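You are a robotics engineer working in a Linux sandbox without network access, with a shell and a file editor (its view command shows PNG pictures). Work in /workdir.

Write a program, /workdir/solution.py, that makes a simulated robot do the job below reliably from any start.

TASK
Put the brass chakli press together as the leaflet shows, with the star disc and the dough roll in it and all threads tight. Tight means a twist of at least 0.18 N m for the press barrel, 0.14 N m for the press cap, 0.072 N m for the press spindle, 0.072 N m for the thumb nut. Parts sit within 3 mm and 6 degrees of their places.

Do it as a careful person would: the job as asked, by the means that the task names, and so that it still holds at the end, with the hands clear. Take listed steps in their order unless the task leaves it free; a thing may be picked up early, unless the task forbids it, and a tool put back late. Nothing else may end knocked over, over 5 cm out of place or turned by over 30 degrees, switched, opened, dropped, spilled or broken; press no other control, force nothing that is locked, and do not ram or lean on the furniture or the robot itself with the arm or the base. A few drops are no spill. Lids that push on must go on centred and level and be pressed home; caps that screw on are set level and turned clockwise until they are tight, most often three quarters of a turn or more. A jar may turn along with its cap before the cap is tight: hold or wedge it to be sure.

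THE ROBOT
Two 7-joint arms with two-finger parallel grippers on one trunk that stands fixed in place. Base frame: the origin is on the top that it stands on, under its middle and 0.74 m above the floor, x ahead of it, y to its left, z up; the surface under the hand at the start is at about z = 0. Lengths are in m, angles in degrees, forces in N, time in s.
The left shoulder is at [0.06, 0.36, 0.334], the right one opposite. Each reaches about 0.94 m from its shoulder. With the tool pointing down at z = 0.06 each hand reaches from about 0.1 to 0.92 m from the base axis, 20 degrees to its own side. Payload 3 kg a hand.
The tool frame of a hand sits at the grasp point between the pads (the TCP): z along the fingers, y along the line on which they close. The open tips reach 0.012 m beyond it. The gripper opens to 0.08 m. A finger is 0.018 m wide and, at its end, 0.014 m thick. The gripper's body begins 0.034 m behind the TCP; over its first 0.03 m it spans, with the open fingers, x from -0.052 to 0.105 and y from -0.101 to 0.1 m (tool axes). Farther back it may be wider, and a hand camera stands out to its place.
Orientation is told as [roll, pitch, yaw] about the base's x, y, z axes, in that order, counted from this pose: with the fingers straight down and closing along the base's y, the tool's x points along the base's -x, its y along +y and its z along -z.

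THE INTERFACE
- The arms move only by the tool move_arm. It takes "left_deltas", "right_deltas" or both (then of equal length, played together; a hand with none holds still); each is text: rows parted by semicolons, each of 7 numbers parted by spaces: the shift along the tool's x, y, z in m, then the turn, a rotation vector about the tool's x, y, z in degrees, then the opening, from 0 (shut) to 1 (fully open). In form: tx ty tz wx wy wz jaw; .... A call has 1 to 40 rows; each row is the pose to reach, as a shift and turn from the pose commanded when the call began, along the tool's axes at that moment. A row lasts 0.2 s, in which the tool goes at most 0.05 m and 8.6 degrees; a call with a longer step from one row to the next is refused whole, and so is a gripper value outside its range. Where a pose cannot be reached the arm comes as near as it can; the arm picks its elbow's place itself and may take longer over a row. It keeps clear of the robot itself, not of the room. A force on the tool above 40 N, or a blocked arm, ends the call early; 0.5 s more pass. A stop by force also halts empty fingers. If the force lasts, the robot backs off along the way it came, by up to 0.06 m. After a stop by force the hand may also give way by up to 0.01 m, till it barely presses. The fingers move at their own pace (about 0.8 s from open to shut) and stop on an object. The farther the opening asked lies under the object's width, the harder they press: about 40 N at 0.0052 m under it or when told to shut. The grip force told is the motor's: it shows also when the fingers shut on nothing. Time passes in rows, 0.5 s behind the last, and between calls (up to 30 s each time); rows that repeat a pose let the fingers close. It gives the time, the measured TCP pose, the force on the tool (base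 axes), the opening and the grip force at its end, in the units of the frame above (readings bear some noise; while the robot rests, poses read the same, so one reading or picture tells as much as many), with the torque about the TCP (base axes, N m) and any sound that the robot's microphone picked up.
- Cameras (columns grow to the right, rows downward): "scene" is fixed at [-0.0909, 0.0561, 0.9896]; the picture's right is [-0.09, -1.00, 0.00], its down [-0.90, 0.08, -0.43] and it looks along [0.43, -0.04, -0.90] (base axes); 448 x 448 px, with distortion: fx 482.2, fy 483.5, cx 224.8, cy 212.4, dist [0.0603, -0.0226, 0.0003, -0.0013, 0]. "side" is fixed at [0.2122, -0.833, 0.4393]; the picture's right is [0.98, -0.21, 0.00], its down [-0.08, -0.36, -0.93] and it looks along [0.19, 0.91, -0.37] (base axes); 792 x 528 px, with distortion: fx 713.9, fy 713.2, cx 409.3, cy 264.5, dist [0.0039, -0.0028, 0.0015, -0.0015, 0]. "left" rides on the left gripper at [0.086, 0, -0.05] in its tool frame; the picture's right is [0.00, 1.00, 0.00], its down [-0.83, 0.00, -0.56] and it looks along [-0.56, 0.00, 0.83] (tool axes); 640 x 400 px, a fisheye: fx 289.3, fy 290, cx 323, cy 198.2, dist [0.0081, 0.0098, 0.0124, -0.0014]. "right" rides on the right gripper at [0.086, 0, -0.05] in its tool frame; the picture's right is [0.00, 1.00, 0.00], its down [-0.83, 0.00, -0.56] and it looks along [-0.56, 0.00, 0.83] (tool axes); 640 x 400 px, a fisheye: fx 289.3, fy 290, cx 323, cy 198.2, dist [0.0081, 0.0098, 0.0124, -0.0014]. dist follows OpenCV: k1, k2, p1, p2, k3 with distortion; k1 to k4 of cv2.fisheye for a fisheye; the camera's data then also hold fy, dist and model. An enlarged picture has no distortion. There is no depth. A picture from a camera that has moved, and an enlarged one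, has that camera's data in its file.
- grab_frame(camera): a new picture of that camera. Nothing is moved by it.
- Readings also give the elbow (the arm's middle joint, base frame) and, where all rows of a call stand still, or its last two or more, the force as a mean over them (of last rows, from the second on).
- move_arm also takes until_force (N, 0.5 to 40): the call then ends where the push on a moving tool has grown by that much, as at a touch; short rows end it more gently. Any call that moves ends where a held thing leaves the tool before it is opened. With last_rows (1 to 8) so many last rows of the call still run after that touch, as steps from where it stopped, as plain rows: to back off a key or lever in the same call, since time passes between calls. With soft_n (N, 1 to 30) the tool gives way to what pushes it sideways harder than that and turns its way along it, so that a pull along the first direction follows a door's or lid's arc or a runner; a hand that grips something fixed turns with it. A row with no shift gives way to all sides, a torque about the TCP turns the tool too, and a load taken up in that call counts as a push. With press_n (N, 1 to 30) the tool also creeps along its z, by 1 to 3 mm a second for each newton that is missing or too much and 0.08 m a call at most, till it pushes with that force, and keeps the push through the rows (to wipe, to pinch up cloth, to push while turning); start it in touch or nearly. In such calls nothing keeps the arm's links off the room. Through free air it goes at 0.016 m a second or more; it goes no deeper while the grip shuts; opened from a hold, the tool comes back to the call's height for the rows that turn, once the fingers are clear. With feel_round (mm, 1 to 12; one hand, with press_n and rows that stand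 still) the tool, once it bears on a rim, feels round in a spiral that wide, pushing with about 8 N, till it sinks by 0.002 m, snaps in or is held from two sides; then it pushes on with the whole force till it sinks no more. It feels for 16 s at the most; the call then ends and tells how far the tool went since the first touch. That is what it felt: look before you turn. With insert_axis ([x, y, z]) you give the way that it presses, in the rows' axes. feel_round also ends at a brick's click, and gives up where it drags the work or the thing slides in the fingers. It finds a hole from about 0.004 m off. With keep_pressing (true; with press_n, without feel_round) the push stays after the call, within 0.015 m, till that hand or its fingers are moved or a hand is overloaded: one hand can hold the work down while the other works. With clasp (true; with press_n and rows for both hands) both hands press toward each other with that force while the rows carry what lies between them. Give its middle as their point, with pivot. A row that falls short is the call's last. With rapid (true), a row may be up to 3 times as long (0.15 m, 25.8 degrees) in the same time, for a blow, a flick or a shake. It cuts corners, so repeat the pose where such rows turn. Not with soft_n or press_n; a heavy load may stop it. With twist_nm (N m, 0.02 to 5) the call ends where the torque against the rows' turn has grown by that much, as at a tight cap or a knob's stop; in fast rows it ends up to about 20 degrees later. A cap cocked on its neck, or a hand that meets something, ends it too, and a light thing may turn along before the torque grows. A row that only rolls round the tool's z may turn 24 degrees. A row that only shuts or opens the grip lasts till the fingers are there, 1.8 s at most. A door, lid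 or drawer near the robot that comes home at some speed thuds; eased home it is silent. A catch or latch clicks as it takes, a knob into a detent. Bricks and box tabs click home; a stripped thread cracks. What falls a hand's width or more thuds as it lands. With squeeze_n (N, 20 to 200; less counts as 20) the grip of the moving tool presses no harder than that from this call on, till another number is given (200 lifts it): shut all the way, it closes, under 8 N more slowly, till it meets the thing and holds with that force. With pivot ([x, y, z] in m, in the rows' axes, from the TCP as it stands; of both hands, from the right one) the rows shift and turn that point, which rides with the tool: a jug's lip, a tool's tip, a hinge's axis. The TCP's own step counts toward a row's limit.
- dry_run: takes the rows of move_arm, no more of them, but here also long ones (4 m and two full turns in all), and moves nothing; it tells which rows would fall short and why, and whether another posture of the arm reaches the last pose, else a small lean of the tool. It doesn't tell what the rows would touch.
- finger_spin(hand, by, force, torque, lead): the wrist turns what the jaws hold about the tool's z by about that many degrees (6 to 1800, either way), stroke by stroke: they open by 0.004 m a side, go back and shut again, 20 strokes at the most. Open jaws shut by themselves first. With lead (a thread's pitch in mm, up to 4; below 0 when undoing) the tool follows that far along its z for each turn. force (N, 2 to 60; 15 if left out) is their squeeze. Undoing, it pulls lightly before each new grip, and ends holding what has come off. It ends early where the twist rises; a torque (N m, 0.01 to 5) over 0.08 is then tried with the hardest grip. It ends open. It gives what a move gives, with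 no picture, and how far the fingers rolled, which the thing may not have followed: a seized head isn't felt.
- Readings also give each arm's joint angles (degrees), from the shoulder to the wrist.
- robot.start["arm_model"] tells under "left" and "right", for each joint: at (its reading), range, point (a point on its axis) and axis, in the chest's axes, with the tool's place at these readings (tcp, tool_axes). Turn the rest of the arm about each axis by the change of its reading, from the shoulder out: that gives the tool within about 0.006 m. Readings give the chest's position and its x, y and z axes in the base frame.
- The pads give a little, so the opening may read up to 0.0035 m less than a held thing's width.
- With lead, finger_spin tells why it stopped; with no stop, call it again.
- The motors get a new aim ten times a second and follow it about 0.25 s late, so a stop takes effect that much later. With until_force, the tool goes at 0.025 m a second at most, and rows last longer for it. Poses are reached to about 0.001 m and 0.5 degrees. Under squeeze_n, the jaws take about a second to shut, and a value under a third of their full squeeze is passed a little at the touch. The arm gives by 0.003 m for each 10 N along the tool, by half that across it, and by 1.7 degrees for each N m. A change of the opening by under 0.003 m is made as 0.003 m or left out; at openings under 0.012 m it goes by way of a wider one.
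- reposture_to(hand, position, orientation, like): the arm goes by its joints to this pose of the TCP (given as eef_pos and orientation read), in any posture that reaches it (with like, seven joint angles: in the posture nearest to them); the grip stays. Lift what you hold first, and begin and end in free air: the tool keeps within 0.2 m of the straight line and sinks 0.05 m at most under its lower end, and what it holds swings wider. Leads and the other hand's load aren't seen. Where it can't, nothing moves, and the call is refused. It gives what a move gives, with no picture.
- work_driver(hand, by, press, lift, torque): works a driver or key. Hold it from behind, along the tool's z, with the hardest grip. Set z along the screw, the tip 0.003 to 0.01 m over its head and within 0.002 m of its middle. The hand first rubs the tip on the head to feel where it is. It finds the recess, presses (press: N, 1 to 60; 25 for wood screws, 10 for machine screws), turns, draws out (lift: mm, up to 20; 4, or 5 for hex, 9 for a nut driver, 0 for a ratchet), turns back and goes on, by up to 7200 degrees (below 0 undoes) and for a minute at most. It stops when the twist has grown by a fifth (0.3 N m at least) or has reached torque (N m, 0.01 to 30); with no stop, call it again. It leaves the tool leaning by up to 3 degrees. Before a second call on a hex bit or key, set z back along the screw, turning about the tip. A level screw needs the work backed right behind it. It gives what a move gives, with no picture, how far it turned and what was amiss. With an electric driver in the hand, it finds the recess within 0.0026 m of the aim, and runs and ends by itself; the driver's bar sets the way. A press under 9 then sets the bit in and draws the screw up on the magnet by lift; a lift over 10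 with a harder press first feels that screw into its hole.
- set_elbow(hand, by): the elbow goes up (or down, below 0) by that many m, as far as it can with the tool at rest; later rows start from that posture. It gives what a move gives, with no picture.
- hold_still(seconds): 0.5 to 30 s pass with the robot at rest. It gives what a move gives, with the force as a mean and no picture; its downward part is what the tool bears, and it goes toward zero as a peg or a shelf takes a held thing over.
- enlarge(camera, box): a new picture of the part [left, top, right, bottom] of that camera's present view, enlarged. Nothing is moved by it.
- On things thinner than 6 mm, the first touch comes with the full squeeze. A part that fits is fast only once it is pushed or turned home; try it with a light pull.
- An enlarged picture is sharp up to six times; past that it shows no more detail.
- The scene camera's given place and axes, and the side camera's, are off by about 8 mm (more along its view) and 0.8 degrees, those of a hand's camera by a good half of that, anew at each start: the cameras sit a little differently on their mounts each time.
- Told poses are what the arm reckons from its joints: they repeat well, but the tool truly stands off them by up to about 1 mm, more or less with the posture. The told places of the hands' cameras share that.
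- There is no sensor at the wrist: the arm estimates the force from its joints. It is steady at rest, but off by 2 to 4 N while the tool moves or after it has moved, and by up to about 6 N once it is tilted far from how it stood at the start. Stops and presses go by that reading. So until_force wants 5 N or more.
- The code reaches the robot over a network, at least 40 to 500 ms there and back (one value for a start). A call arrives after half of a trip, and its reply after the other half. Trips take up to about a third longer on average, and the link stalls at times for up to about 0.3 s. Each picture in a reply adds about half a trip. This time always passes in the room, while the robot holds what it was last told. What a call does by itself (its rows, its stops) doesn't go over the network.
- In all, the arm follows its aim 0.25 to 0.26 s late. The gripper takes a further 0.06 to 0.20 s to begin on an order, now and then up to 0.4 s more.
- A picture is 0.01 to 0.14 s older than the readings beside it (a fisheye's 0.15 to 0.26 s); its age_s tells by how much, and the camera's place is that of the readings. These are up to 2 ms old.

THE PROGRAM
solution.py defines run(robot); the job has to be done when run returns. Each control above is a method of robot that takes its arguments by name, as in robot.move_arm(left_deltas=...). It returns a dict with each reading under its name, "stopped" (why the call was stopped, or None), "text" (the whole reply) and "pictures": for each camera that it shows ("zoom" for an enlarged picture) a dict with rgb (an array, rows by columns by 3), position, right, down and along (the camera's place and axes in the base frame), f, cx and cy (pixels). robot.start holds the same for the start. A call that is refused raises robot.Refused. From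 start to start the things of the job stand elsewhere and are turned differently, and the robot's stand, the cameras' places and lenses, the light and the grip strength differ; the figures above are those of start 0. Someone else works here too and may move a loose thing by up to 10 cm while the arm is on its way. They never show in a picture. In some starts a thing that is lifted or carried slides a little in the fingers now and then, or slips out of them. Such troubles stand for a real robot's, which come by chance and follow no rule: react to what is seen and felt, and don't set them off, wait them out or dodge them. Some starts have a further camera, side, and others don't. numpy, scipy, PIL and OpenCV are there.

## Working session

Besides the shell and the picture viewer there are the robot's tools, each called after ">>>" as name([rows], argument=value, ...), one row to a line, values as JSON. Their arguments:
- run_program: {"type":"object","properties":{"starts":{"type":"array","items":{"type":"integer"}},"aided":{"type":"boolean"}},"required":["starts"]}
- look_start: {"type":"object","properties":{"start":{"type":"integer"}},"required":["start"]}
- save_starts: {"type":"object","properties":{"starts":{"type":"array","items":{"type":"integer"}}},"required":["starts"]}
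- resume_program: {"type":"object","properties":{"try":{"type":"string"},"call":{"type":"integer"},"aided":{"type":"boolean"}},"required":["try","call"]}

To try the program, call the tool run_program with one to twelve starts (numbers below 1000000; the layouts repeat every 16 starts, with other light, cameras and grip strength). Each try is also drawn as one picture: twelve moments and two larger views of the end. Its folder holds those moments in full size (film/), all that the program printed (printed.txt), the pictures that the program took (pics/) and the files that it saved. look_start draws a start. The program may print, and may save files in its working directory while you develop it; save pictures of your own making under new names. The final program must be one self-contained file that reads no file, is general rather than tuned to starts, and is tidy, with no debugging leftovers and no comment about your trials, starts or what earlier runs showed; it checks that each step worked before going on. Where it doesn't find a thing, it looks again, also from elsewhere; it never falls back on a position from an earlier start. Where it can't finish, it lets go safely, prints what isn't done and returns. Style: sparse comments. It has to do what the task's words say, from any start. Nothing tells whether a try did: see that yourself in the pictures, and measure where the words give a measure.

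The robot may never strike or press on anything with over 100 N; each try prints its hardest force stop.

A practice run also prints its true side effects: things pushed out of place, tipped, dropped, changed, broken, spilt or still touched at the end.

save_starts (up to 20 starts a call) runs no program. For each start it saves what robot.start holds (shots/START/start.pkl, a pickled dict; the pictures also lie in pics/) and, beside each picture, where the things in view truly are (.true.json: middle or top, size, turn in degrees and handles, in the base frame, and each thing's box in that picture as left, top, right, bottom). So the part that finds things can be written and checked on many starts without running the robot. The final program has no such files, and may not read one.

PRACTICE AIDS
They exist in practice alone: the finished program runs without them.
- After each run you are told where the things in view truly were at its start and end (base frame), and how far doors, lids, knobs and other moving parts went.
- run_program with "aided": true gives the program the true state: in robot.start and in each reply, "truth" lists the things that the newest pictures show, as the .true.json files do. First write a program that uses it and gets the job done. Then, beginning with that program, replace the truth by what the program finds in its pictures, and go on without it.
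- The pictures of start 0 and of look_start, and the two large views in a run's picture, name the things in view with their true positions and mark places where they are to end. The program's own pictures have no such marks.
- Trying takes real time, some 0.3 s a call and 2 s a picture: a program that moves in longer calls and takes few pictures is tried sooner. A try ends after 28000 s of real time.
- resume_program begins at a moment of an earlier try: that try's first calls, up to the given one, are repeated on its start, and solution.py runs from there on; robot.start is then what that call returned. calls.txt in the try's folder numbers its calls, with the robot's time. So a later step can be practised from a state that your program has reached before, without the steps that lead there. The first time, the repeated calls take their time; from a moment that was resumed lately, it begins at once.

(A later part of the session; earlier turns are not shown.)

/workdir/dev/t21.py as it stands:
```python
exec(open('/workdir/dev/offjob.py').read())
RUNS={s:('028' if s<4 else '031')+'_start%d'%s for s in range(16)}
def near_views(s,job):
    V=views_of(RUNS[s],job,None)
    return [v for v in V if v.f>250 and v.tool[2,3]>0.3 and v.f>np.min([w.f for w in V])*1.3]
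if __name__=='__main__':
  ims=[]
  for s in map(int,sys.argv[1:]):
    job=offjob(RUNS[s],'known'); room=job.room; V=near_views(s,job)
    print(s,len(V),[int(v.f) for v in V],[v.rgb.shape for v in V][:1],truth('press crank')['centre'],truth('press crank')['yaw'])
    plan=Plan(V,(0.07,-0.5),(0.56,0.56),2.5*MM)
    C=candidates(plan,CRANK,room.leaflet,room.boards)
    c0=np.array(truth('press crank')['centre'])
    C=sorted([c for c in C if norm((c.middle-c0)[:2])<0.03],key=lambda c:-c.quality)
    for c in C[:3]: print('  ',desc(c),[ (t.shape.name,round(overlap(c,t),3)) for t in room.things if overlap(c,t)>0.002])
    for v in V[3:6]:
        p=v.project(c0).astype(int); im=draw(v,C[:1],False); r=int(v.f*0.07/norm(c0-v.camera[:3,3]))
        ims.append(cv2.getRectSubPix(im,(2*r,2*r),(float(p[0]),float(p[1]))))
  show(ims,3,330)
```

```bash
cd /workdir; cat src/i_job.py
```

```text
# ---------------------------------------------------------------- knowing the table

LOOSE = (DISC, BARREL, DOUGH, PISTON, CAP, SPINDLE, CRANK, NUT)
SURVEY_EYES = ((0.33, 0.42, 0.44), (0.5, 0.22, 0.44), (0.3, 0.02, 0.44))
ON_TABLE = ((0.02, 0.02, 0.0003), 0.05)
CLOSING_IN = np.r_[COARSE, FINE[3:]]


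def spot_ring(views, low, high):
    """The likeliest place of the empty ring in each view, with a score."""
    found = []
    for view in views:
        plan = Plan([view], low, high, 3 * MM)
        found += plan.peaks([plan.match(RING, np.eye(4), [0.007], "brass", 0.006)], [np.eye(4)], 1, 0.03)
    return found


def variants(thing):
    """Other ways in which a part could lie and look much the same from afar."""
    shape, foot = thing.shape, thing.points[:, 2].min()
    if shape in (NUT, CRANK):
        rests = [(rest, yaw) for rest in shape.rests()
                 for yaw in ([0] if shape.turned and abs(rest[2, 2]) > 0.99 else range(0, 360, 60 if shape.turned else 180))]
        base = shift(*thing.middle[:2], foot) @ turn(EZ, heading(thing.where))
        return [thing] + [Thing(shape, base @ turn(EZ, yaw) @ rest) for rest, yaw in rests]
    return [thing]


def best_fit(fits):
    return max(fits, key=lambda t: t.quality)


class Scout:
    """Finds the things on the table and keeps track of them."""

    def __init__(self, robot):
        readings = dict(robot.start)
        self.hands = [Hand(robot, name, readings) for name in HANDS]
        self.hands[0].other, self.hands[1].other = self.hands[::-1]
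        self.room = Room(self.hands)
        self.busy = self.hands[0]

    def clear_the_view(self):
        for hand in self.hands:
            hand.opening = FULL_GAP
            hand.move(shift(z=max(0.0, 0.38 - hand.tool[2, 3])) @ hand.tool, pace=0.04)
        for hand in sorted(self.hands, key=lambda h: -h.side * h.tool[1, 3]):
            self.room.drive(hand, PARKED)

    def survey(self, hand, wide=None, out=0.22):
        """Views of one side of the table, from other places after each setback."""
        room, views, target = self.room, [], (0.3, hand.side * out, 0)
        for x, y, z in SURVEY_EYES:
            eye = np.array((x, hand.side * (y + out - 0.22), z)) + 0.04 * room.whim(3) - 0.04 * room.whim(3)
            room.travel(hand, room.vantage(hand, [eye], target))
            hand.rest()
            views.append(hand.look(target, 0.25))
            if wide is not None:
                wide.append(hand.look(target, 1.0))
        return views

    def calibrate(self, hand, far):
        """Learns how the camera sits on the hand from views of the ring."""
        seen = spot_ring(far, (0.1, -0.3), (0.46, 0.36))
        if not seen:
            raise Trouble("the ring is not in sight")
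        place, views = max(seen, key=lambda s: s[0])[1][:3, 3], []
        for offset in ((0.03, hand.side * 0.07, 0.24), (0, 0, 0.125)):
            postures, cost = self.room.postures(hand, [[pointing_down(place + offset, -hand.side * 90)]])
            if not np.isfinite(cost[0]):
                raise Trouble(f"the {hand.name} hand cannot get over the ring")
            for roll in (-90, 0, 90)[::1 if not views else -1]:
                self.room.travel(hand, np.append(postures[0, 0, :6], hand.arm.easy[6] + roll))
                hand.rest()
                views.append(hand.look(place + (0, 0, 0.007), 0.05))
            seen = [where[:3, 3] for score, where in spot_ring(views, place[:2] - 0.06, place[:2] + 0.06) if score > 0.6]
            if len(seen) < len(views):
                raise Trouble("the ring is not where it was")
            place = np.mean(seen, axis=0)
        hand.mount = np.eye(4)
        ring = fit(Thing(RING, pose(place)), views, np.r_[12 * MM, COARSE], ON_TABLE, 0.15 * MM, calibrate=True)
        ring = fit(Thing(RING_FACE, ring.where), views, FINE[2:], ON_TABLE, 0.15 * MM, calibrate=True)
        if ring.quality < 0.55:
            raise Trouble("the views of the ring do not agree")
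        return Thing(RING, shift(*ring.where[:2, 3]), ring.quality)

    def take_stock(self, views, shapes):
        room = self.room
        plan = Plan(views, (0.07, -0.5), (0.56, 0.56), 2.5 * MM)
        plan.explain([room.leaflet, *room.press])
        found, chosen, wanted = [], [], [*shapes, DISC, DISC]
        for sought in (LOOSE[:-2], [CRANK], [NUT], LOOSE):
            for shape in sought:
                if wanted.count(shape) > sum(t.shape is shape and t.quality > 0.6 for t in chosen):
                    found += candidates(plan, shape, room.boards)
            chosen = choose(found, wanted, room.press)
            plan.explain([t for t in chosen if t.quality > 0.6])
            for view in views:
                view.others = [t for t in chosen if t.quality > 0.6]
        discs = sorted((t for t in chosen if t.shape is DISC), key=lambda t: -open_centre(t, views))
        for k, disc in enumerate(discs):
            if k or DISC not in shapes or open_centre(disc, views) < 0.4:
                disc.shape = SPARE
        room.things = [tidy_frame(t) for t in chosen]

    def get_to_know(self):
        room, near, wide = self.room, [], []
        self.clear_the_view()
        for hand in self.hands:
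            views = self.survey(hand, wide)
            learn_colours(hand, views)
            room.press = [self.calibrate(hand, views)]
            near += views
            self.busy = hand
        room.leaflet, room.boards = find_furniture(wide)
        self.take_stock(near, LOOSE)
        for thing in room.things:
            foot = shift(*thing.where[:2, 3], BOARD.height)
            if thing.shape in (DISC, SPARE) and thing.where[2, 3] > 0.017:
                room.stands.append(Thing(PEDESTAL, foot))
            if thing.shape is SPINDLE and lean(thing.where) < 10:
                room.stands.append(Thing(HOLDER, foot))

    def known(self, shape):
        for thing in self.room.things:
            if thing.shape is shape:
                return thing
        raise Trouble(f"the {shape.name} has not been found")

    def forget(self, shape):
        self.room.things = [t for t in self.room.things if t.shape is not shape]

    def note(self, thing):
        self.forget(thing.shape)
        self.room.things.append(tidy_frame(thing))
        return self.room.things[-1]

    def views_from(self, hand, postures, points, margin):
        self.busy, views = hand, []
        for posture in postures:
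            self.room.travel(hand, posture)
            hand.rest()
            views.append(self.room.look(hand, points(), margin))
        return views

    def close_views(self, hand, thing, margin=0.022):
        room = self.room
        poses = [pointing_down((*thing.middle[:2], thing.top + rise), yaw)
                 for rise in (0.07, 0.12) for yaw in range(0, 360, 40)]
        postures = room.circle(hand, poses, 100)
        if postures is None:
            eyes = thing.middle + np.vstack([ring_of(8, 0.1, 0.17), ring_of(8, 0.12, 0.26)])
            first = room.vantage(hand, eyes, thing.middle)
            taken = (hand.arm.forward(first)[0] @ LENS)[:3, 3]
            postures = first, room.vantage(hand, eyes[norm((eyes - taken)[:, :2]) > 0.1], thing.middle)
        return self.views_from(hand, postures, lambda: thing.points[::5], margin)

    def inspect(self, hand, thing):
        """Measures a part from near by, with the hand that is to take it."""
        views = self.close_views(hand, thing)
        best = best_fit(judge(fit(t, views, CLOSING_IN, (0.01, 20)), views) for t in variants(thing))
        if best.quality < 0.3:
            raise Trouble(f"the {thing.shape.name} is not where it was")
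        if best.shape is BARREL and bead_lead(best, views) < 1:
            best = flipped(best)
        if best.shape is not SPINDLE and lean(best.where) < 6:
            flat = judge(fit(level(best), views, FINE[1:], (0.002, (0.02, 0.02, 5))), views)
            best = flat if flat.quality > best.quality - 0.1 else best
        return self.note(best), views

    def press_top(self):
        """What is built so far, as one thing whose origin is the ring's."""
        ring, *rest = self.room.press
        outer = [t for t in self.room.press if t.shape not in (DISC, DOUGH, PISTON)]
        if len(outer) == 1:
            return Thing(FULL_RING if rest else RING, ring.where.copy())
        shape = stack([(t.shape, t.where[2, 3] - ring.where[2, 3]) for t in outer])
        return Thing(shape, pose(ring.where[:3, 3]) @ turn(EZ, heading(rest[-1].where)))

    def place_press(self, where):
        base = self.room.press[0].where[2, 3]
        for part in self.room.press:
            part.where = where @ shift(z=part.where[2, 3] - base)

    def locate_press(self, views, places=(), wobble=0.15 * MM):
        """Fits the press where it was last seen and at some other places."""
        press, fits = self.press_top(), []
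        for place in [press.where, *places]:
            for yaw in range(0, 360, 360 if press.shape.turned else 15):
                seen = fit(Thing(press.shape, place).spun(yaw), views, CLOSING_IN, ((0.01, 0.01, 0.001), (0.05, 0.05, 10)), wobble)
                fits.append(replace(seen, quality=seen.quality - 0.1 * bool(fits)))
        seen = best_fit(fits)
        if seen.quality < 0.3:
            raise Trouble("the press is not where it was")
        base = ground(self.room.boards, seen.where[:3, 3])
        self.place_press(shift(*seen.where[:2, 3], base) @ turn(EZ, heading(seen.where)))
        return seen

    def search_press(self, views):
        press = self.press_top()
        plan = Plan(views, press.where[:2, 3] - 0.16, press.where[:2, 3] + 0.16, 2.5 * MM)
        heights = [z for z in (0.011, 0.03, 0.06, 0.09) if z < press.shape.height]
        peaks = plan.peaks([plan.match(press.shape, np.eye(4), heights, "brass", 0.006)], [np.eye(4)], 4, 0.03)
        places = [shift(z=ground(self.room.boards, where[:3, 3])) @ where for _, where in peaks]
        self.locate_press(views, places, 0.7 * MM)


# ---------------------------------------------------------------- taking things

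LOAD_SLACK = {CRANK: ((0.0007, 0.001, 0.004), (0.7, 1.0, 2.0)), DOUGH: ((0.002, 0.001, 0.004), (0.7, 1.0, 0.7))}


class Porter(Scout):
    """Picks parts up, and stands those upright that lie otherwise."""

    def plan_pick(self, thing, hands):
        """A working grip if the part stands fit for one, else a plan to move it."""
        hands = {hand: 0.5 * (hand is not self.busy) for hand in hands}
        pick = working_pick(self.room, thing, hands)
        return (thing, pick, None, None) if pick else plan_move(self.room, thing, hands)

    def likely_hand(self, thing):
        if thing.shape is not NUT:
            with contextlib.suppress(Trouble):
                return self.plan_pick(thing, self.hands)[1].hand
        workers = self.room.workers()
        return min(self.hands, key=lambda h: abs(norm((thing.middle - h.arm.shoulder)[:2]) - 0.55) + workers.get(h, 3) / 20)

    def pick_up(self, thing, pick, views):
        room, hand, shape = self.room, pick.hand, thing.shape
        hand.jaws(pick.opening)
        room.travel(hand, pick.postures[0])
        self.busy = hand
        hand.rest()
        view = room.look(hand, thing.points[::5], 0.012)
        again = fit(thing, [view], FINE, (0.002, 1))
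        if again.quality < 0.3 or norm(again.middle - thing.middle) > 0.003:
            raise Trouble(f"the {shape.name} is not where it was")
        tilt = 0.02 if lean(thing.where) < 0.3 else 2
        thing = fit(thing, [view, *views[-2:]], FINE[2:], (0.002, (tilt, tilt, 2)))
        if shape is DISC and pick.grip.back == SKIM:
            hand.creep(thing.where @ pick.grip.where @ shift(z=5 * MM), 5.0)
        elif hand.creep(thing.where @ pick.grip.where):
            raise Trouble(f"the hand met something on its way to the {shape.name}")
        hand.grasp(pick.grip.width, pick.grip.width - 0.0025 if shape is DOUGH else 0)
        hand.load = thing.moved(inverse(hand.tool))
        hand.load.where[1, 3] -= apply(hand.load.where, pick.grip.where[:3, 3])[1]
        self.forget(shape)
        hand.move(shift(z=0.012) @ hand.tool, pace=0.006)
        hand.move(shift(z=0.058) @ hand.tool, pace=0.015)

    def measure_load(self, hand, views):
        slack = LOAD_SLACK.get(hand.load.shape, ((0.004, 0.001, 0.004), (0.7, 5.0, 0.7)))
        load = fit(hand.load, [v.from_tool() for v in views], np.r_[COARSE[1:4], FINE[1:]], slack, 0.05 * MM)
        if load.quality < 0.25:
            raise Trouble(f"the {load.shape.name} is not in the hand as it was")
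        hand.load = load

    def set_down(self, hand, place, postures):
        room = self.room
        room.travel(hand, postures[0])
        hand.rest()
        self.measure_load(hand, [room.look(hand, hand.held.points[::5], 0.012)])
        hand.creep(shift(z=0.6 * MM) @ place @ inverse(hand.load.where), 6.0)
        thing = hand.held
        hand.release(0.014)
        hand.step(shift(z=-APPROACH), pace=0.015)
        self.note(settled(room, thing))

    def put_away(self, hand):
        """Stands the load on a free spot."""
        load = hand.load
        pick = Pick(0, Grip(inverse(load.where), hand.gap, 0, 0, 0), min(hand.gap + 0.014, FULL_GAP), hand, [hand.joints])
        where = grounded(load.shape, level(hand.held).where if lean(hand.held.where) < 45 else hand.held.where)
        places = plan_set_down(self.room, pick, hand.held, where)
        if not places:
            raise Trouble(f"there is no room to put the {load.shape.name} down")
        self.set_down(hand, *places[0][1:])

    def fetch(self, shape):
        """Ends with the part lifted in a working grip."""
        for _ in range(5):
            hand = self.likely_hand(self.known(shape))
            hand.jaws(FULL_GAP)
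            thing, views = self.inspect(hand, self.known(shape))
            thing, pick, place, postures = self.plan_pick(thing, self.hands)
            if pick.hand is not hand:
                pick.hand.jaws(FULL_GAP)
                thing, views = self.inspect(pick.hand, thing)
                thing, pick, place, postures = self.plan_pick(thing, [pick.hand])
            self.pick_up(thing, pick, views)
            if place is None:
                return
            self.set_down(pick.hand, place, postures)
        raise Trouble(f"the {shape.name} will not stand upright")
```

```bash
cd /workdir; cat src/j_build.py; cat dev/dbg.py dev/full.py dev/sum.sh dev/lg.sh dev/mk.sh dev/ed.py
```

```text
# ---------------------------------------------------------------- building the press

@dataclass
class Step:
    """One picture of the leaflet.

    seat and entry are the heights of the part's foot over the ring's, at home and where it first bears;
    a part with no entry falls into place. push presses a thread while it runs and while it is tightened.
    """
    shape: Shape
    seat: float
    entry: float = 0.0
    pitch: float = 0.0
    twist: float = 0.0
    push: tuple = ()


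STEPS = (
    Step(DISC, 3 * MM),
    Step(BARREL, 5 * MM, 9 * MM, 2 * MM, 0.18, (20, 28)),
    Step(DOUGH, 5 * MM),
    Step(PISTON, 54.6 * MM),
    Step(CAP, 85 * MM, 89 * MM, 2 * MM, 0.14, (12, 28)),
    Step(SPINDLE, 88 * MM, 108 * MM, 5 * MM, 0.072, (8, 22)),
    Step(CRANK, 170 * MM, 182 * MM),
    Step(NUT, 182.6 * MM, 188.6 * MM, 1 * MM, 0.072, (6, 22)),
)
STROKE = 240
SURPLUS = 120
TIPS = 12.7 * MM
ATTEMPTS = 8
STILL = np.eye(4)


class Builder(Porter):
    """Puts the parts together."""

    def axis(self, height=0.0):
        return self.room.press[0].where[:3, 3] + (0, 0, height)

    def foot(self, thing):
        return thing.where[2, 3] - self.axis()[2]

    def holding(self, hand, height, yaw):
        """The tool pose that holds the load upright on the axis of the press."""
        local = inverse(hand.load.where)
        return pose(self.axis(height)) @ turn(EZ, yaw - heading(local @ pose(axes=TOOL_DOWN))) @ local

    def lower(self, hand, height, force=6.0):
        return hand.creep(self.holding(hand, height, hand.yaw), force)

    def work_points(self, hand):
        press = self.press_top()
        return np.vstack([press.points[press.points[:, 2] > press.top - 0.04], hand.held.points])[::5]

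    def aim(self, hand):
        """Brings the load over the press and measures both."""
        load = hand.load
        depth = load.points[:, 2].max() - LENS[2, 3]
        radius = norm(load.shape.points[:, :2][load.shape.points[:, 2] < 0.02]).max() if load.shape.turned else 0.012
        rise = np.clip(depth * ((LENS[0, 3] + 0.033) / (LENS[0, 3] - radius) - 1), 0.04, 0.11)
        height = self.press_top().shape.height + rise
        postures = self.room.circle(hand, [self.holding(hand, height, yaw) for yaw in range(0, 360, 20)], 120)
        if postures is None:
            raise Trouble(f"the {hand.name} hand cannot get over the press")
        views = self.views_from(hand, postures, lambda: self.work_points(hand), 0.012)
        self.measure_load(hand, views)
        self.locate_press(views)

    def wind_for(self, hand, low, windings):
        """Rolls the wrist to the first of some windings at which the hand has room at a low pose."""
        tools = [low @ turn(EZ, winding - hand.winding) for winding in windings]
        near = self.room.tool_clearance(tools, hand.opening + 0.012, skip=[t.shape for t in self.room.press])
        if near.max() < 0.002:
            raise Trouble("there is no room for the hand over the press")
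        self.room.travel(hand, hand.wound(windings[np.argmax(np.minimum(near, 0.01))]))

    def come_down(self, hand, step):
        """Lowers the load to just over the press, and looks whether both are still as they were."""
        press = self.press_top()
        windings = [-115] if step.entry else sorted(range(-120, 121, 15), key=lambda w: abs(w - hand.winding))
        height = press.shape.height + 5 * MM
        self.wind_for(hand, self.holding(hand, step.entry or height, hand.yaw), windings)
        if self.lower(hand, height + 3 * MM, 8.0):
            raise Trouble(f"the {step.shape.name} met something over the press")
        hand.rest()
        view = self.room.look(hand, np.vstack([press.points[::5], hand.held.points[::5]]), 0.008)
        seen = fit(press, [view], FINE, (0.002, 0.05))
        if seen.quality < 0.25 or norm(seen.middle - press.middle) > 0.003:
            raise Trouble("the press is not where it was")
        self.measure_load(hand, [view])
        self.lower(hand, height - 2 * MM)

    def drop_in(self, hand, step):
        """Lets the part go with the fingertips just over the rim."""
        height = self.press_top().shape.height + TIPS - hand.load.where[2, 3]
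        if self.lower(hand, height, 5.0) and self.foot(hand.held) > height + 4 * MM:
            raise Trouble(f"the {step.shape.name} does not go in")
        hand.release(0.008)

    def set_on(self, hand, step):
        """Sets the part on the start of its thread, feeling round for it if it lands on the rim."""
        limit = step.entry + 2.2 * MM
        self.lower(hand, step.entry - 4 * MM)
        if self.foot(hand.held) > limit:
            hand.rest()
            self.measure_load(hand, [self.room.look(hand, hand.held.points[::5], 0.008)])
        if self.foot(hand.held) > limit:
            hand.rows([STILL] * 3, press_n=8, feel_round=3)
        if self.foot(hand.held) > limit:
            raise Trouble(f"the {step.shape.name} does not find its thread")

    def slip_on(self, hand, step):
        """Turns the crank under a light push till it finds the square, then rocks it home."""
        self.lower(hand, step.entry - 5 * MM, 5.0)
        for _ in range(9):
            if self.foot(hand.held) < step.entry - 3 * MM:
                break
            hand.strain([turn(EZ, a) for a in np.arange(0, 21, 2.5)], 5)
        else:
            raise Trouble("the crank does not find the square")
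        for _ in range(5):
            before = self.foot(hand.held)
            hand.strain([turn(EZ, a) for a in (0, -1.5, -3, -4, -3, -1.5, 0, 1, 0, -1, -1)], 9)
            if self.foot(hand.held) > before - 0.4 * MM:
                break
        hand.release(0.012)

    def start_thread(self, hand, step):
        """The first stroke goes round the axis of the press, wherever the part sits in the fingers."""
        axis, tool = pose(self.axis()), hand.tool
        arc = [inverse(tool) @ axis @ turn(EZ, -a) @ inverse(axis) @ tool for a in range(8, STROKE + 1, 8)]
        hand.strain([STILL] * 2 + arc, step.push[0])
        part = hand.held
        hand.release(0.012)
        return part

    def tighten(self, hand, step, left):
        """Turns on in short steps; tells whether the twist showed that the thread is home and tight."""
        twists = []
        for turned in range(30, STROKE + 1, 30):
            hand.strain([STILL, STILL, turn(EZ, 15), turn(EZ, 30)], step.push[1])
            twists.append(-hand.roll_torque)
            if turned > left + SURPLUS and len(twists) >= 6 and np.mean(twists[-6:]) > max(step.twist, 0.12):
                return True
        return False

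    def screw(self, hand, step, foot, left):
        """Turns a part that stands on its thread, with about so many degrees left, until it is tight.

        The push holds the ring on the table against the twist. Once the thread is home the whole press
        slips round, at a twist that grows with the push and stays too low to strip anything.
        """
        grip = WORKING_GRIPS[step.shape][0]
        place, tight = self.axis(foot + grip.where[2, 3]), False
        while not tight:
            if left < -5 * STROKE:
                raise Trouble(f"the {step.shape.name} does not get tight")
            hand.roll(-STROKE / 2 - hand.winding, 22.0)
            hand.move(pointing_down(place, hand.yaw), pace=0.01)
            hand.grasp(grip.width)
            if left + SURPLUS > STROKE:
                hand.strain([STILL] * 2 + [turn(EZ, a) for a in range(20, STROKE + 1, 20)], step.push[0])
            else:
                tight = self.tighten(hand, step, left)
            left -= STROKE
            place = np.maximum(hand.tool[:3, 3], (-np.inf, -np.inf, self.axis(step.seat)[2] + grip.where[2, 3]))
            hand.release(0.012)
        self.place_press(shift(*place[:2], self.axis()[2]) @ turn(EZ, heading(self.room.press[0].where)))

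    def centre_disc(self, hand):
        """Nudges a disc that lies on the ring's rim into the ring, from all sides."""
        for windings in ((-105, 75, -90, 90), (-15, 0, 15), (-60, 120), (30, 45)):
            low = pointing_down(self.axis(RING.height + TIPS), hand.yaw)
            hand.jaws(FULL_GAP)
            self.wind_for(hand, low, windings)
            hand.creep(pointing_down(low[:3, 3], hand.yaw), 5.0)
            hand.jaws(0.049)
            hand.jaws(FULL_GAP)
            hand.step(shift(z=-0.08))

    def examine(self, hand, step):
        """Looks at the press from above; gives the part if it stands square on it, at whatever height."""
        shape, press = step.shape, self.press_top()
        part = self.note(Thing(shape, pose(self.axis(step.seat))))
        whole = Thing(stack([(press.shape, 0), (shape, step.seat)]), pose(self.axis()))
        views = self.close_views(hand, whole, 0.012 if shape.turned else 0.04)
        self.forget(shape)
        if shape is DISC:
            star = find_star(views, self.axis())
            return None if star is None else Thing(DISC, pose(star - (0, 0, DISC.height / 2)))
        if shape in (DOUGH, PISTON):
            heights = part.top + np.arange(-12, 12.1, 0.5) * MM
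            rim = rim_height(views, self.axis(press.shape.height), 0.0195 if shape is DOUGH else 0.0065, heights)
            return part.moved(shift(z=rim - part.top))
        starts = [part.moved(shift(z=z)).spun(a) for z in np.arange(0, step.entry - step.seat + 1 * MM, 4 * MM)
                  for a in range(0, 360, 360 if shape.turned else 20)]
        part = best_fit(fit(t, views, CLOSING_IN[2:], (0.003, (0.05, 0.05, 10)), 0.15 * MM) for t in starts)
        return part if part.quality > 0.35 and norm((part.where[:3, 3] - self.axis())[:2]) < 0.005 else None

    def put_on(self, step):
        """Fetches the part and works it into the press."""
        if self.busy.load is None:
            self.fetch(step.shape)
        hand = self.busy
        self.aim(hand)
        self.come_down(hand, step)
        if step.pitch:
            self.set_on(hand, step)
            part = self.start_thread(hand, step)
            self.screw(hand, step, self.foot(part), 360 * (step.entry - step.seat) / step.pitch - STROKE)
        elif step.entry:
            self.slip_on(hand, step)
        else:
            self.drop_in(hand, step)

    def back_off(self, hand):
        """Draws the hand back from whatever it is at; it keeps only what it carries."""
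        if hand.load is None:
            hand.release(0.012)
        if hand.tool[2, 3] < 0.26:
            way = shift(z=0.06) @ hand.tool if hand.load else hand.tool @ shift(z=-0.06)
            hand.move(way, pace=0.015)

    def at_home(self, step, part):
        return part is not None and abs(self.foot(part) - step.seat) < (6 if step.shape is DOUGH else 2.2) * MM

    def go_on_with(self, step):
        """Looks whether the part is on the press already, and finishes it there if it can."""
        hand = self.busy
        part = self.examine(hand, step)
        if part is not None and step.shape is DISC and not self.at_home(step, part):
            self.centre_disc(hand)
            return True
        if part is not None and step.pitch and self.foot(part) < step.entry + 1.5 * MM:
            grip = WORKING_GRIPS[step.shape][0]
            self.place_press(shift(*part.where[:2, 3], self.axis()[2]) @ turn(EZ, heading(self.room.press[0].where)))
            low = pointing_down(self.axis(self.foot(part) + grip.where[2, 3]), hand.yaw)
            hand.jaws(grip.width + 0.012)
            self.wind_for(hand, low, [-115])
            if hand.creep(pointing_down(low[:3, 3], hand.yaw)):
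                raise Trouble(f"the hand met something on its way to the {step.shape.name}")
            self.screw(hand, step, self.foot(part), 360 * max(0.0, self.foot(part) - step.seat) / step.pitch)
            return True
        return self.at_home(step, part)

    def recover(self, step):
        """Finds out afresh where things are; tells whether the part is now thought to be in place."""
        room, hand = self.room, self.busy
        self.back_off(hand)
        if hand.load is not None and room.setbacks % 2:
            self.search_press(self.survey(hand.other, out=0.05))
            self.busy = hand
            return False
        if hand.load is not None:
            self.put_away(hand)
            return False
        if norm(hand.tool[:2, 3] - self.axis()[:2]) < 0.05 and self.go_on_with(step):
            return True
        views = self.survey(hand) + self.survey(hand.other)
        self.search_press(views)
        self.take_stock(views, LOOSE[LOOSE.index(step.shape):])
        return not any(t.shape is step.shape for t in room.things) and self.go_on_with(step)

    def complete(self, step):
        """Does one step of the leaflet, and makes sure of it."""
        room = self.room
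        for room.setbacks in range(ATTEMPTS):
            try:
                if not (room.setbacks and self.recover(step)):
                    self.put_on(step)
                self.back_off(self.busy)
                part = self.examine(self.busy, step)
                if not self.at_home(step, part):
                    raise Trouble(f"the {step.shape.name} is not in its place")
                room.press.append(Thing(step.shape, pose(self.axis(step.seat))))
                self.place_press(pose(self.axis()) @ turn(EZ, heading(part.where)))
                return
            except Trouble as trouble:
                print(f"Setback: {trouble}.")
        raise Trouble(f"the {step.shape.name} could not be fitted")

    def begin(self):
        for self.room.setbacks in range(ATTEMPTS):
            try:
                return self.get_to_know()
            except Trouble as trouble:
                print(f"Setback: {trouble}.")
        raise Trouble("the parts could not be found")

    def finish(self):
        """Puts down whatever is still held and takes both hands away."""
        for act in (self.back_off, self.put_away):
            for hand in self.hands:
                with contextlib.suppress(Trouble):
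                    if hand.load is not None or act == self.back_off:
                        act(hand)
        for hand in (self.busy, self.busy.other):
            with contextlib.suppress(Trouble):
                self.room.drive(hand, PARKED)


def run(robot):
    builder, done = Builder(robot), 0
    try:
        builder.begin()
        for step in STEPS:
            builder.complete(step)
            done += 1
        print("The press is together and its threads are tight.")
    except Trouble as trouble:
        print(f"Stopped, as {trouble}. Not done: {', '.join(step.shape.name for step in STEPS[done:])}.")
    builder.finish()


# ---- development helpers (not part of the final program)
import pickle, time, os, sys
np.set_printoptions(precision=4, suppress=True, linewidth=220)
TRUTH = {}
CALLS = [0]
VIEWS = [0]
_call = Hand.call
def _logged(self, control, **a):
    CALLS[0] += 1
    try:
        r = _call(self, control, **a)
    except Trouble as e:
        log('   #%d %s REFUSED %s' % (CALLS[0], control, e)); raise
    for t in r.get('truth', []): TRUTH[t['name']] = t
    if control not in ('enlarge', 'dry_run'):
        opts = {k: v for k, v in a.items() if not k.endswith('deltas') and k not in ('hand', 'position', 'orientation', 'like')}
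        last = [v.split('; ') for k, v in a.items() if k.endswith('deltas')]
        last = '%d rows to %s' % (len(last[0]), ' '.join('%g' % round(float(x), 4 if i < 3 else 2) for i, x in enumerate(last[0][-1].split()))) if last else ''
        log('   #%d %s %s %s -> %s' % (CALLS[0], control, last, opts or '', state(self, r)), quiet=True)
    elif control == 'dry_run':
        log('   #%d dry_run %s' % (CALLS[0], r['text']), quiet=True)
    return r
Hand.call = _logged
_STD = ('eef_pos', 'orientation', 'contact_force', 'wrist_torque', 'finger_gap', 'grip_force', 'joint angles', 'elbow', 'mean force')
def state(h, r=None):
    L = h.readings; n = h.name
    extra = {k: v for k, v in (r or {}).items() if not k.endswith(_STD) and not k.startswith('chest') and 'joints allow' not in k and k not in ('time', 'text', 'truth', 'pictures', 'stopped')}
    extra = {k: str(v)[:150] for k, v in extra.items() if not k.startswith(('head pan', 'stopped', 'stops so', 'taken'))}
    return '%s t%.1f p%s o%s F%s Tz%.2f gap%.4f g%.0f q%s %s %s' % (n[0], L['time'], L[n+'_eef_pos'], L[n+'_orientation'], L[n+'_contact_force'], h.roll_torque, h.gap, L[n+'_grip_force'], [round(a) for a in L[n+'_joint angles']], ('STOP ' + L['stopped'].replace('the commanded pose', 'cmd')[8:120]) if L['stopped'] else '', extra or '')
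def log(*a, quiet=True):
    with open('log.txt', 'a') as f: print(*a, file=f)
    if not quiet: print(*a)
_look = Hand.look
def _saved_look(self, *a, **k):
    v = _look(self, *a, **k); VIEWS[0] += 1; v.number = VIEWS[0]
    pickle.dump(dict(rgb=cv2.imencode('.png', v.rgb)[1], f=v.f, centre=v.centre, hand=self.name, mount=self.mount, tool=v.tool, gap=v.gap, shades=v.shades, others=[(t.shape.name, t.where) for t in v.others], colours=self.colours, joints=self.joints, truth=dict(TRUTH), call=CALLS[0]), open('v%03d.pkl' % VIEWS[0], 'wb'))
    log('   #%d view %d' % (CALLS[0], VIEWS[0]))
    return v
Hand.look = _saved_look
def truth(name):
    return [t for n, t in TRUTH.items() if name in n and 'board' not in n and 'leaflet' not in n][0]
def make_hands(robot):
    for t in robot.start.get('truth', []): TRUTH[t['name']] = t
    readings = dict(robot.start)
    L, R = Hand(robot, 'left', readings), Hand(robot, 'right', readings)
    L.other, R.other = R, L
    return L, R
def best_q(h, T):
    q, s = h.arm.postures([T]); i = s[0].argmin()
    return q[0, i] if np.isfinite(s[0, i]) else None
SHAPES = {s.name: s for s in (RING, DISC, SPARE, BARREL, DOUGH, PISTON, CAP, SPINDLE, CRANK, NUT, BOARD, HOLDER, PEDESTAL, LEAFLET)}
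def desc(t):
    return '%-10s foot %s lean %.1f axis %s head %.1f q %.2f' % (t.shape.name, np.round(t.where[:3, 3]*1000, 1), lean(t.where), np.round(t.where[:3, 2], 3), heading(t.where), t.quality)
def _pack(t): return None if t is None else (t.shape.name, t.where.copy(), t.quality)
def _unpack(p): return None if p is None else Thing(SHAPES[p[0]], p[1], p[2])
def checkpoint(job, name):
    job.hands[0].rest(); r = job.room
    d = dict(call=CALLS[0], views=VIEWS[0], busy=job.busy and job.busy.name, leaflet=_pack(r.leaflet), truth=dict(TRUTH),
             lists={k: [_pack(t) for t in getattr(r, k)] for k in ('boards', 'stands', 'things', 'press')},
             extra={k: v for k, v in vars(job).items() if k not in ('hands', 'room', 'busy')},
             hands=[dict(mount=h.mount, colours=h.colours, opening=h.opening, load=_pack(h.load), arm=vars(h.arm), lens=h.lens, picture_size=h.picture_size, side=h.side) for h in job.hands])
    pickle.dump(d, open('state_%s.pkl' % name, 'wb')); log('CHECKPOINT', name, 'call', CALLS[0], 't', job.hands[0].readings['time'])
def restore(robot, run, name):
    d = pickle.load(open('/workdir/runs/%s/state_%s.pkl' % (run, name), 'rb'))
    job = Builder.__new__(Builder); readings = dict(robot.start); job.hands = []
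    for n, hd in zip(HANDS, d['hands']):
        h = Hand.__new__(Hand); vars(h).update(hd); h.sunk = 0.0; h.robot, h.name, h.readings, h.load = robot, n, readings, _unpack(hd['load'])
        arm = Kinematics.__new__(Kinematics); vars(arm).update(hd['arm']); arm.link_of, arm.centres, arm.radii = arm._link_balls(); h.arm = arm; job.hands.append(h)
    job.hands[0].other, job.hands[1].other = job.hands[::-1]
    job.room = Room(job.hands); job.room.leaflet = _unpack(d['leaflet']); vars(job).update(d['extra'])
    for k, v in d['lists'].items(): setattr(job.room, k, [_unpack(p) for p in v])
    job.busy = job.hands[HANDS.index(d['busy'])]; CALLS[0], VIEWS[0] = d['call'], d['views']; TRUTH.update(d['truth'])
    return job
def _trace(cls, name):
    f = getattr(cls, name)
    def g(self, *a, **k):
        t0 = time.process_time(); log('>> %s %s' % (name, ' '.join(getattr(getattr(x, 'shape', None), 'name', '') or getattr(x, 'name', '') for x in a)))
        try: r = f(self, *a, **k)
        except Trouble as e: log('<< %s TROUBLE %s' % (name, e)); raise
        out = [x for x in (r if isinstance(r, tuple) else (r,)) if isinstance(x, (Thing, Pick))]
        if name == 'measure_load': out = [a[0].load]
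        if name == 'take_stock': out = self.room.things
        log('<< %s %.1fs %s' % (name, time.process_time()-t0, ('\n      ' if len(out) > 2 else ' | ').join(desc(x) if isinstance(x, Thing) else 'pick %s cost %.1f around %d slant %d open %.0f' % (x.hand.name, x.cost, x.grip.around, x.grip.slant, x.opening*1000) for x in out)))
        return r
    setattr(cls, name, g)
for _c in (Scout, Porter, Builder):
    for _n in [n for n, f in vars(_c).items() if callable(f) and n not in ('__init__', 'known', 'note', 'forget', 'holding', 'press_top', 'place_press', 'views_from', 'close_views', 'axis', 'foot', 'work_points', 'lower')]: _trace(_c, _n)
_fit = fit
def fit(thing, views, *a, **k):
    r = _fit(thing, views, *a, **k)
    if sys._getframe(1).f_code.co_name not in ('refit', 'find_furniture', 'locate_press', '<genexpr>', '<listcomp>'): log('      fit(%s) %s' % (sys._getframe(1).f_code.co_name, desc(r)))
    return r
def tell(h, *names):
    h.call('grab_frame', camera='scene') if 0 else h.look(h.tool[:3, 3] - (0, 0, 0.03), 0.07)
    for n in names:
        t = truth(n); log('  truth', {k: v for k, v in t.items() if k not in ('size', 'box')}, quiet=False)
def truths():
    out = []
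    for n, t in TRUTH.items():
        if 'board' in n or 'leaflet' in n or 'tilt' not in t: continue
        out.append('%s %s t%s z%s' % (n.replace('press ', ''), [round(1000*x) for x in t['centre'][:2]], t['tilt'], [round(1000*x) for x in t['foot_top_z']]))
    return ' | '.join(out)
_complete, _begin, _recover = Builder.complete, Builder.begin, Builder.recover
def complete(self, step):
    _complete(self, step); checkpoint(self, step.shape.name.split()[0]); log('TRUTH', truths())
def begin(self):
    _begin(self); checkpoint(self, 'known'); log('TRUTH', truths())
def recover(self, step):
    log('TRUTH', truths()); return _recover(self, step)
Builder.complete, Builder.begin, Builder.recover = complete, begin, recover
def resume(robot, run, name):
    builder = restore(robot, run, name)
    try:
        for step in STEPS[len(builder.room.press) - 1:]: builder.complete(step)
        print('The press is together')
    except Trouble as trouble: print('Stopped', trouble)
    builder.finish()
#!/bin/bash
# sum.sh RUN... : one screen per run
for r in "$@"; do echo "== $r"; grep -h "TROUBLE\|CHECKPOINT\|<< examine\|STOP.*force on the tool.*above\|sound" /workdir/runs/$r/log.txt | sed 's/axis \[[^]]*\]//; s/  */ /g' | awk '/TROUBLE/{k=$0; sub(/^<< [a-z_]* /,"",k); if(k==last) next; last=k} !/TROUBLE/{last=""} {print}' | cut -c1-150; done
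#!/bin/bash
# lg.sh RUN [from-pattern] : compact log
sed -n "/${2:-.}/,\$p" /workdir/runs/$1/log.txt | sed "s/{'head pan, tilt': [^]]*\]}\?//; s/hold_still  {'seconds': 0.5}/rest/; s/move_arm //" | grep -v "grab_frame\|^<< lower\|^>>\| rest -> \| view [0-9]*$" | cut -c1-${3:-200}
#!/bin/bash
cd /workdir; cat src/*.py dev/dbg.py "$@" > solution.py; python3 -m py_compile solution.py && date
def sub(f, a, b, n=1):
    f='/workdir/'+f; s=open(f).read(); assert a in s, (f,a); open(f,'w').write(s.replace(a,b,n))
def cut(f, a, b, new):
    f='/workdir/'+f; s=open(f).read(); i=s.index(a); j=s.index(b,i) if b else len(s); open(f,'w').write(s[:i]+new+s[j:])
```

```bash
cd /workdir; dev/sum.sh 032_start9 032_start1 032_start2 032_start11; ls runs/032_start9 | grep -v "^v" 
```

```text
== 032_start9
CHECKPOINT known call 66 t 90.2
<< examine 0.7s star disc foot [286.2 35.9 3.5] lean 0.0 head 0.0 q 0.00
CHECKPOINT star call 108 t 145.2
<< set_down TROUBLE reposture_to was refused: it found no way there; nothing moved
<< screw TROUBLE the right hand was stopped: stopped in row 5 (right hand): the held thing left the tool; the commanded pose is now the measured one
<< examine TROUBLE no clear way for the right arm
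<< locate_press TROUBLE the press is not where it was
<< complete TROUBLE the barrel could not be fitted
== 032_start1
CHECKPOINT known call 66 t 89.1
<< examine 0.7s star disc foot [285.8 130.2 2. ] lean 0.0 head 0.0 q 0.00
CHECKPOINT star call 107 t 143.1
<< examine 0.2s barrel foot [293.1 135. 4.9] lean 0.0 head 1.6 q 0.84
CHECKPOINT barrel call 228 t 332.6
<< examine 0.2s dough roll foot [293.2 134.8 3. ] lean 0.0 head 0.0 q 0.00
CHECKPOINT dough call 271 t 390.2
<< inspect TROUBLE no clear way for the left arm
<< pick_up TROUBLE the piston is not where it was
<< examine 0.2s piston foot [292.9 134.8 55.6] lean 0.0 head 0.0 q 0.00
CHECKPOINT piston call 464 t 722.3
<< examine 0.2s cap foot [296.2 135.5 85.1] lean 0.0 head -1.7 q 0.89
CHECKPOINT cap call 533 t 833.3
<< aim TROUBLE the spindle slipped out of the hand
<< examine 0.4s spindle foot [296.2 135.9 108.2] lean 0.0 head -1.5 q 0.75
<< tighten TROUBLE the right hand was stopped: stopped in row 3 (right hand): the force on the tool passed its limit at 40 N (the readings are from af
<< examine 0.3s 
<< examine 0.4s spindle foot [291.6 134. 88.1] lean 0.0 head -0.3 q 0.74
<< tighten TROUBLE the right hand was stopped: stopped in row 3 (right hand): the force on the tool passed its limit at 40 N (the readings are from af
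<< examine 0.4s spindle foot [291.4 133.7 87.9] lean 0.0 head 0.1 q 0.80
<< tighten TROUBLE the right hand was stopped: stopped in row 3 (right hand): the force on the tool passed its limit at 40 N (the readings are from af
<< examine 0.4s spindle foot [291.2 132.2 87.9] lean 0.0 head -1.9 q 0.75
<< tighten TROUBLE the right hand was stopped: stopped in row 1 (right hand): the force on the tool passed its limit at 40 N (the readings are from af
<< examine 0.3s spindle foot [290.5 131.9 88. ] lean 0.0 head 0.4 q 0.74
<< tighten TROUBLE the right hand was stopped: stopped in row 4 (right hand): the force on the tool passed its limit at 40 N (the readings are from af
<< examine 0.4s spindle foot [286.2 133.2 87.7] lean 0.0 head 0.8 q 0.85
<< tighten TROUBLE the right hand was stopped: stopped in row 3 (right hand): the force on the tool passed its limit at 40 N (the readings are from af
<< examine 0.4s spindle foot [285.3 132.8 87.5] lean 0.0 head 0.4 q 0.73
<< tighten TROUBLE the right hand was stopped: stopped in row 4 (right hand): the force on the tool passed its limit at 40 N (the readings are from af
<< complete TROUBLE the spindle could not be fitted
== 032_start2
CHECKPOINT known call 66 t 97.5
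<< examine 0.7s star disc foot [286.4 29.5 2.5] lean 0.0 head 0.0 q 0.00
CHECKPOINT star call 108 t 157.5
<< examine 0.3s barrel foot [284.2 28.7 4.9] lean 0.0 head -1.1 q 0.87
CHECKPOINT barrel call 239 t 405.7
<< aim TROUBLE the dough roll slipped out of the hand
<< examine 0.2s dough roll foot [284.3 28.8 3. ] lean 0.0 head 0.0 q 0.00
CHECKPOINT dough call 393 t 663.9
<< examine 0.2s piston foot [284.1 28.9 56.6] lean 0.0 head 0.0 q 0.00
CHECKPOINT piston call 437 t 731.8
<< set_on TROUBLE the cap does not find its thread
<< locate_press TROUBLE the press is not where it was
<< set_down TROUBLE the right arm was stopped: stopped (right hand): the force on the tool passed its limit at 49 N (the readings are from after the s
<< locate_press TROUBLE the press is not where it was
<< set_down TROUBLE the right arm was stopped: stopped (right hand): the force on the tool passed its limit at 40 N (the readings are from after the s
<< locate_press TROUBLE the press is not where it was
<< set_down TROUBLE the right arm was stopped: stopped (right hand): the force on the tool passed its limit at 40 N (the readings are from after the s
<< locate_press TROUBLE the press is not where it was
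<< complete TROUBLE the cap could not be fitted
<< set_down TROUBLE the right arm was stopped: stopped (right hand): the force on the tool passed its limit at 40 N (the readings are from after the s
== 032_start11
CHECKPOINT known call 66 t 106.1
<< examine 0.7s star disc foot [236.9 -19.5 2. ] lean 0.0 head 0.0 q 0.00
CHECKPOINT star call 107 t 169.1
<< examine 0.3s barrel foot [231.9 -15.7 5.1] lean 0.0 head 0.7 q 0.79
CHECKPOINT barrel call 235 t 409.4
<< examine 0.2s dough roll foot [231.9 -15.6 3. ] lean 0.0 head 0.0 q 0.00
CHECKPOINT dough call 331 t 573.2
<< examine 0.2s piston foot [232. -15.8 54.1] lean 0.0 head 0.0 q 0.00
CHECKPOINT piston call 403 t 695.0
<< examine 0.3s cap foot [231.4 -19. 85.2] lean 0.0 head -1.1 q 0.89
CHECKPOINT cap call 499 t 869.8
<< examine 0.4s spindle foot [233.3 -20.8 87.8] lean 0.0 head 2.6 q 0.55
CHECKPOINT spindle call 585 t 1028.1
<< examine 2.2s crank foot [232.9 -21.4 169.7] lean 0.0 head -71.7 q 0.76
CHECKPOINT crank call 662 t 1165.4
<< inspect TROUBLE no clear way for the left arm
<< examine 0.3s 
<< inspect TROUBLE no clear way for the left arm
<< aim TROUBLE the left hand cannot get over the press
<< put_away TROUBLE there is no room to put the thumb nut down
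<< aim TROUBLE the left hand cannot get over the press
<< complete TROUBLE the thumb nut could not be fitted
<< put_away TROUBLE there is no room to put the thumb nut down
calls.txt
film
film.png
log.txt
pics
printed.txt
solution.py
state_known.pkl
state_star.pkl
```

```bash
cd /workdir; cat dev/off.py dev/offjob.py dev/why.py dev/par.sh dev/planall.py; nproc; free -g
```

```text
# offline helpers: load the sources and saved views
import glob, pickle, time, sys, types
for _f in sorted(glob.glob('/workdir/src/*.py')): exec(compile(open(_f).read(), _f, 'exec'))
sys.path.insert(0, '/workdir/dev')
from mont import mont
np.set_printoptions(precision=4, suppress=True, linewidth=220)
SHAPES = {s.name: s for s in (RING, DISC, SPARE, BARREL, DOUGH, PISTON, CAP, SPINDLE, CRANK, NUT, BOARD, HOLDER, PEDESTAL, LEAFLET)}
class FakeHand:
    def __init__(s, name): s.name = name; s.mount = np.eye(4); s.bias = 0.0
def load(run, numbers=None, hands=None, mounts=False):
    hands = hands or {h: FakeHand(h) for h in HANDS}; out = []
    files = sorted(glob.glob(f'/workdir/runs/{run}/v[0-9]*.pkl')) if numbers is None else [f'/workdir/runs/{run}/v{n:03d}.pkl' for n in numbers]
    for f in files:
        d = pickle.load(open(f, 'rb'))
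        if mounts: hands[d['hand']].mount = d['mount']; hands[d['hand']].colours = d.get('colours')
        v = View(cv2.imdecode(d['rgb'], 1), d['f'], d['centre'], hands[d['hand']], d['tool'], d['gap'], d['shades'], [Thing(SHAPES[n], w) for n, w in d.get('others', [])])
        v.truth = d['truth']; v.joints = d['joints']; out.append(v)
    return out, hands
def tr(v, name):
    return [t for n, t in v.truth.items() if name in n and (('board' not in n and 'leaflet' not in n) or name in ('disc board', 'crank board', 'press leaflet'))][0]
def draw(v, things, edges=True, crop=None, scale=1, gain=1.4):
    im = cv2.resize(np.clip(v.rgb[:, :, ::-1]*gain, 0, 255).astype(np.uint8), None, fx=scale, fy=scale, interpolation=cv2.INTER_CUBIC)
    for t in things:
        X, px, n = outline(t.shape, t.where, v, v.camera, 200, masks(v, t.shape))
        if not len(X): continue
        for p in px: cv2.circle(im, tuple(np.int32(((p+0.5)*scale-0.5)*8)), 4, (255, 255, 0), -1, cv2.LINE_AA, 3)
        if edges:
            e, c = find_edges(v, t.shape.tint, px, n, 6)
            for p, k in zip(px+e[:, None]*n, c):
                if k > 0.2: cv2.circle(im, tuple(np.int32(((p+0.5)*scale-0.5)*8)), 4, (255, 0, 255), -1, cv2.LINE_AA, 3)
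    return im
def add_columns(V):
    col = np.array([(0.06, y, z, 0.078) for y in (0.36, -0.36) for z in np.arange(0, 0.36, 0.04)])
    for v in V: v.shades = np.vstack([v.shades, col])
def desc(t):
    return '%-10s mid %s lean %.1f axis %s head %.1f q %.2f' % (t.shape.name, np.round(t.middle*1000, 1), lean(t.where), np.round(t.where[:3, 2], 3), heading(t.where), t.quality)
exec(open('/workdir/dev/off.py').read())
import os; os.chdir('/tmp')
exec(open('/workdir/dev/dbg.py').read().replace("def desc(t)","def desc_(t)"))
def offjob(run, name, **joints):
    robot=types.SimpleNamespace(start={}); job=restore(robot,run,name)
    for h in job.hands: setq(h, np.array(joints.get(h.name,PARKED),float))
    return job
def setq(h,q):
    T=h.arm.forward(q)[0]; h.readings.update({h.name+'_joint angles':q,h.name+'_eef_pos':T[:3,3],h.name+'_orientation':Rotation.from_matrix(T[:3,:3]@TOOL_DOWN).as_euler('xyz',degrees=True),h.name+'_finger_gap':h.opening})
def views_of(run,job,nums):
    V,H=load(run,nums,hands={h.name:h for h in job.hands}); return V
def show(ims,cols=2,size=800): mont(ims,'/workdir/dev/v.png',cols,size,1.0)
exec(open('/workdir/dev/t21.py').read().split("if __name__")[0])
def stage(s,shape):
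    job=offjob(RUNS[s],'known'); room=job.room
    for st in STEPS:
        if st.shape is shape: break
        job.forget(st.shape); room.press.append(Thing(st.shape,pose(job.axis(st.seat))))
    return job
def topview(job,tools=(),gap=0.06,size=700):
    room=job.room; im=np.full((size,size,3),60,np.uint8); k=size/1.0
    px=lambda P:np.int32(np.column_stack([(0.5-P[:,1])*k,(0.8-P[:,0])*k]))
    for t in [room.leaflet,*room.boards,*room.stands,*room.things,*room.press]:
        for p in t.shape.pieces: 
            h=cv2.convexHull(px(apply(t.where,p))); c=(200,200,200) if t.shape.tint=='white' else (0,190,230)
            cv2.fillConvexPoly(im,h,c); cv2.polylines(im,[h],True,(0,0,0))
    for b in room.solid: cv2.circle(im,tuple(px(b[None])[0].tolist()),int(b[3]*k),(120,120,120))
    for T in tools:
        for b in hand_balls(gap): cv2.circle(im,tuple(px(apply(T,b[None,:3]))[0].tolist()),int(b[3]*k),(0,0,255))
    return im
if __name__=='__main__':
  ims=[]
  for a in sys.argv[1:]:
    s,name=a.split(':'); shape=[x for x in LOOSE if x.name.startswith(name)][0]; job=stage(int(s),shape); room=job.room; t=job.known(shape)
    for v in [t]+[tidy_frame(flipped(t))]*(shape in (BARREL,DOUGH)):
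        picks=clear_picks(room,v,RIGHTING_GRIPS[shape]); ok=[p for p in picks if np.isfinite(way_to_set_down(shape,p.grip,0)[1])]
        r=reachable_picks(room,v,ok[:100],{h:0 for h in job.hands})
        print(a,desc(v),'clear',len(picks),'settable',len(ok),'reach',len(r),sorted({(p.grip.slant) for p in picks}))
    ims.append(topview(job))
  show(ims,3,450)
#!/bin/bash
# par.sh script : runs it on all 16 layouts on two cores
cd /workdir; export OMP_NUM_THREADS=1 OPENBLAS_NUM_THREADS=1
python3 $1 0 1 2 3 4 5 6 7 > /tmp/pa1.txt 2>&1 & python3 $1 8 9 10 11 12 13 14 15 > /tmp/pa2.txt 2>&1; wait; cat /tmp/pa1.txt /tmp/pa2.txt
exec(open('/workdir/dev/offjob.py').read())
RUNS={s:('028' if s<4 else '031')+'_start%d'%s for s in range(16)}
sel=[int(a) for a in sys.argv[1:]] or range(16)
for s in sel:
    job=offjob(RUNS[s],'known'); room=job.room; out=[]
    for shape in LOOSE:
        t0=time.process_time(); txt=''
        if os.environ.get('FLIP') and shape not in (DISC,BARREL): break
        try:
            for _ in range(4):
                t=job.known(shape)
                if lean(t.where)<6 and shape is not SPINDLE: t=job.note(level(t))
                if shape is BARREL and _==0 and os.environ.get('FLIP'): t=job.note(flipped(t))
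                thing,pick,place,post=job.plan_pick(t,job.hands); job.busy=pick.hand
                txt+='%s(%d°,s%d,b%d,w%d,c%.1f)'%(pick.hand.name[0].upper(),lean(t.where),pick.grip.slant,pick.grip.back,1000*pick.grip.width,pick.cost) if place is not None else pick.hand.name[0].upper()+'%.0f'%pick.cost
                if place is None: break
                th=Thing(shape,place); th=level(th) if lean(place)<45 else th
                job.note(settled(room,Thing(shape,place))); txt+='>[%d,%d,%d°]'%(*(1000*place[:2,3]),lean(place))
        except Trouble as e: txt+='!!!'+str(e)
        job.forget(shape)
        st=[x for x in STEPS if x.shape is shape][0]; room.press.append(Thing(shape,pose(job.axis(st.seat))))
        out.append('%s:%s'%(shape.name.split()[0],txt)+('' if time.process_time()-t0<5 else ' %.0fs'%(time.process_time()-t0)))
    print(s,' '.join(out),flush=True)
2
               total        used        free      shared  buff/cache   available
Mem:               3           0           3           0           0           3
Swap:              0           0           0
```

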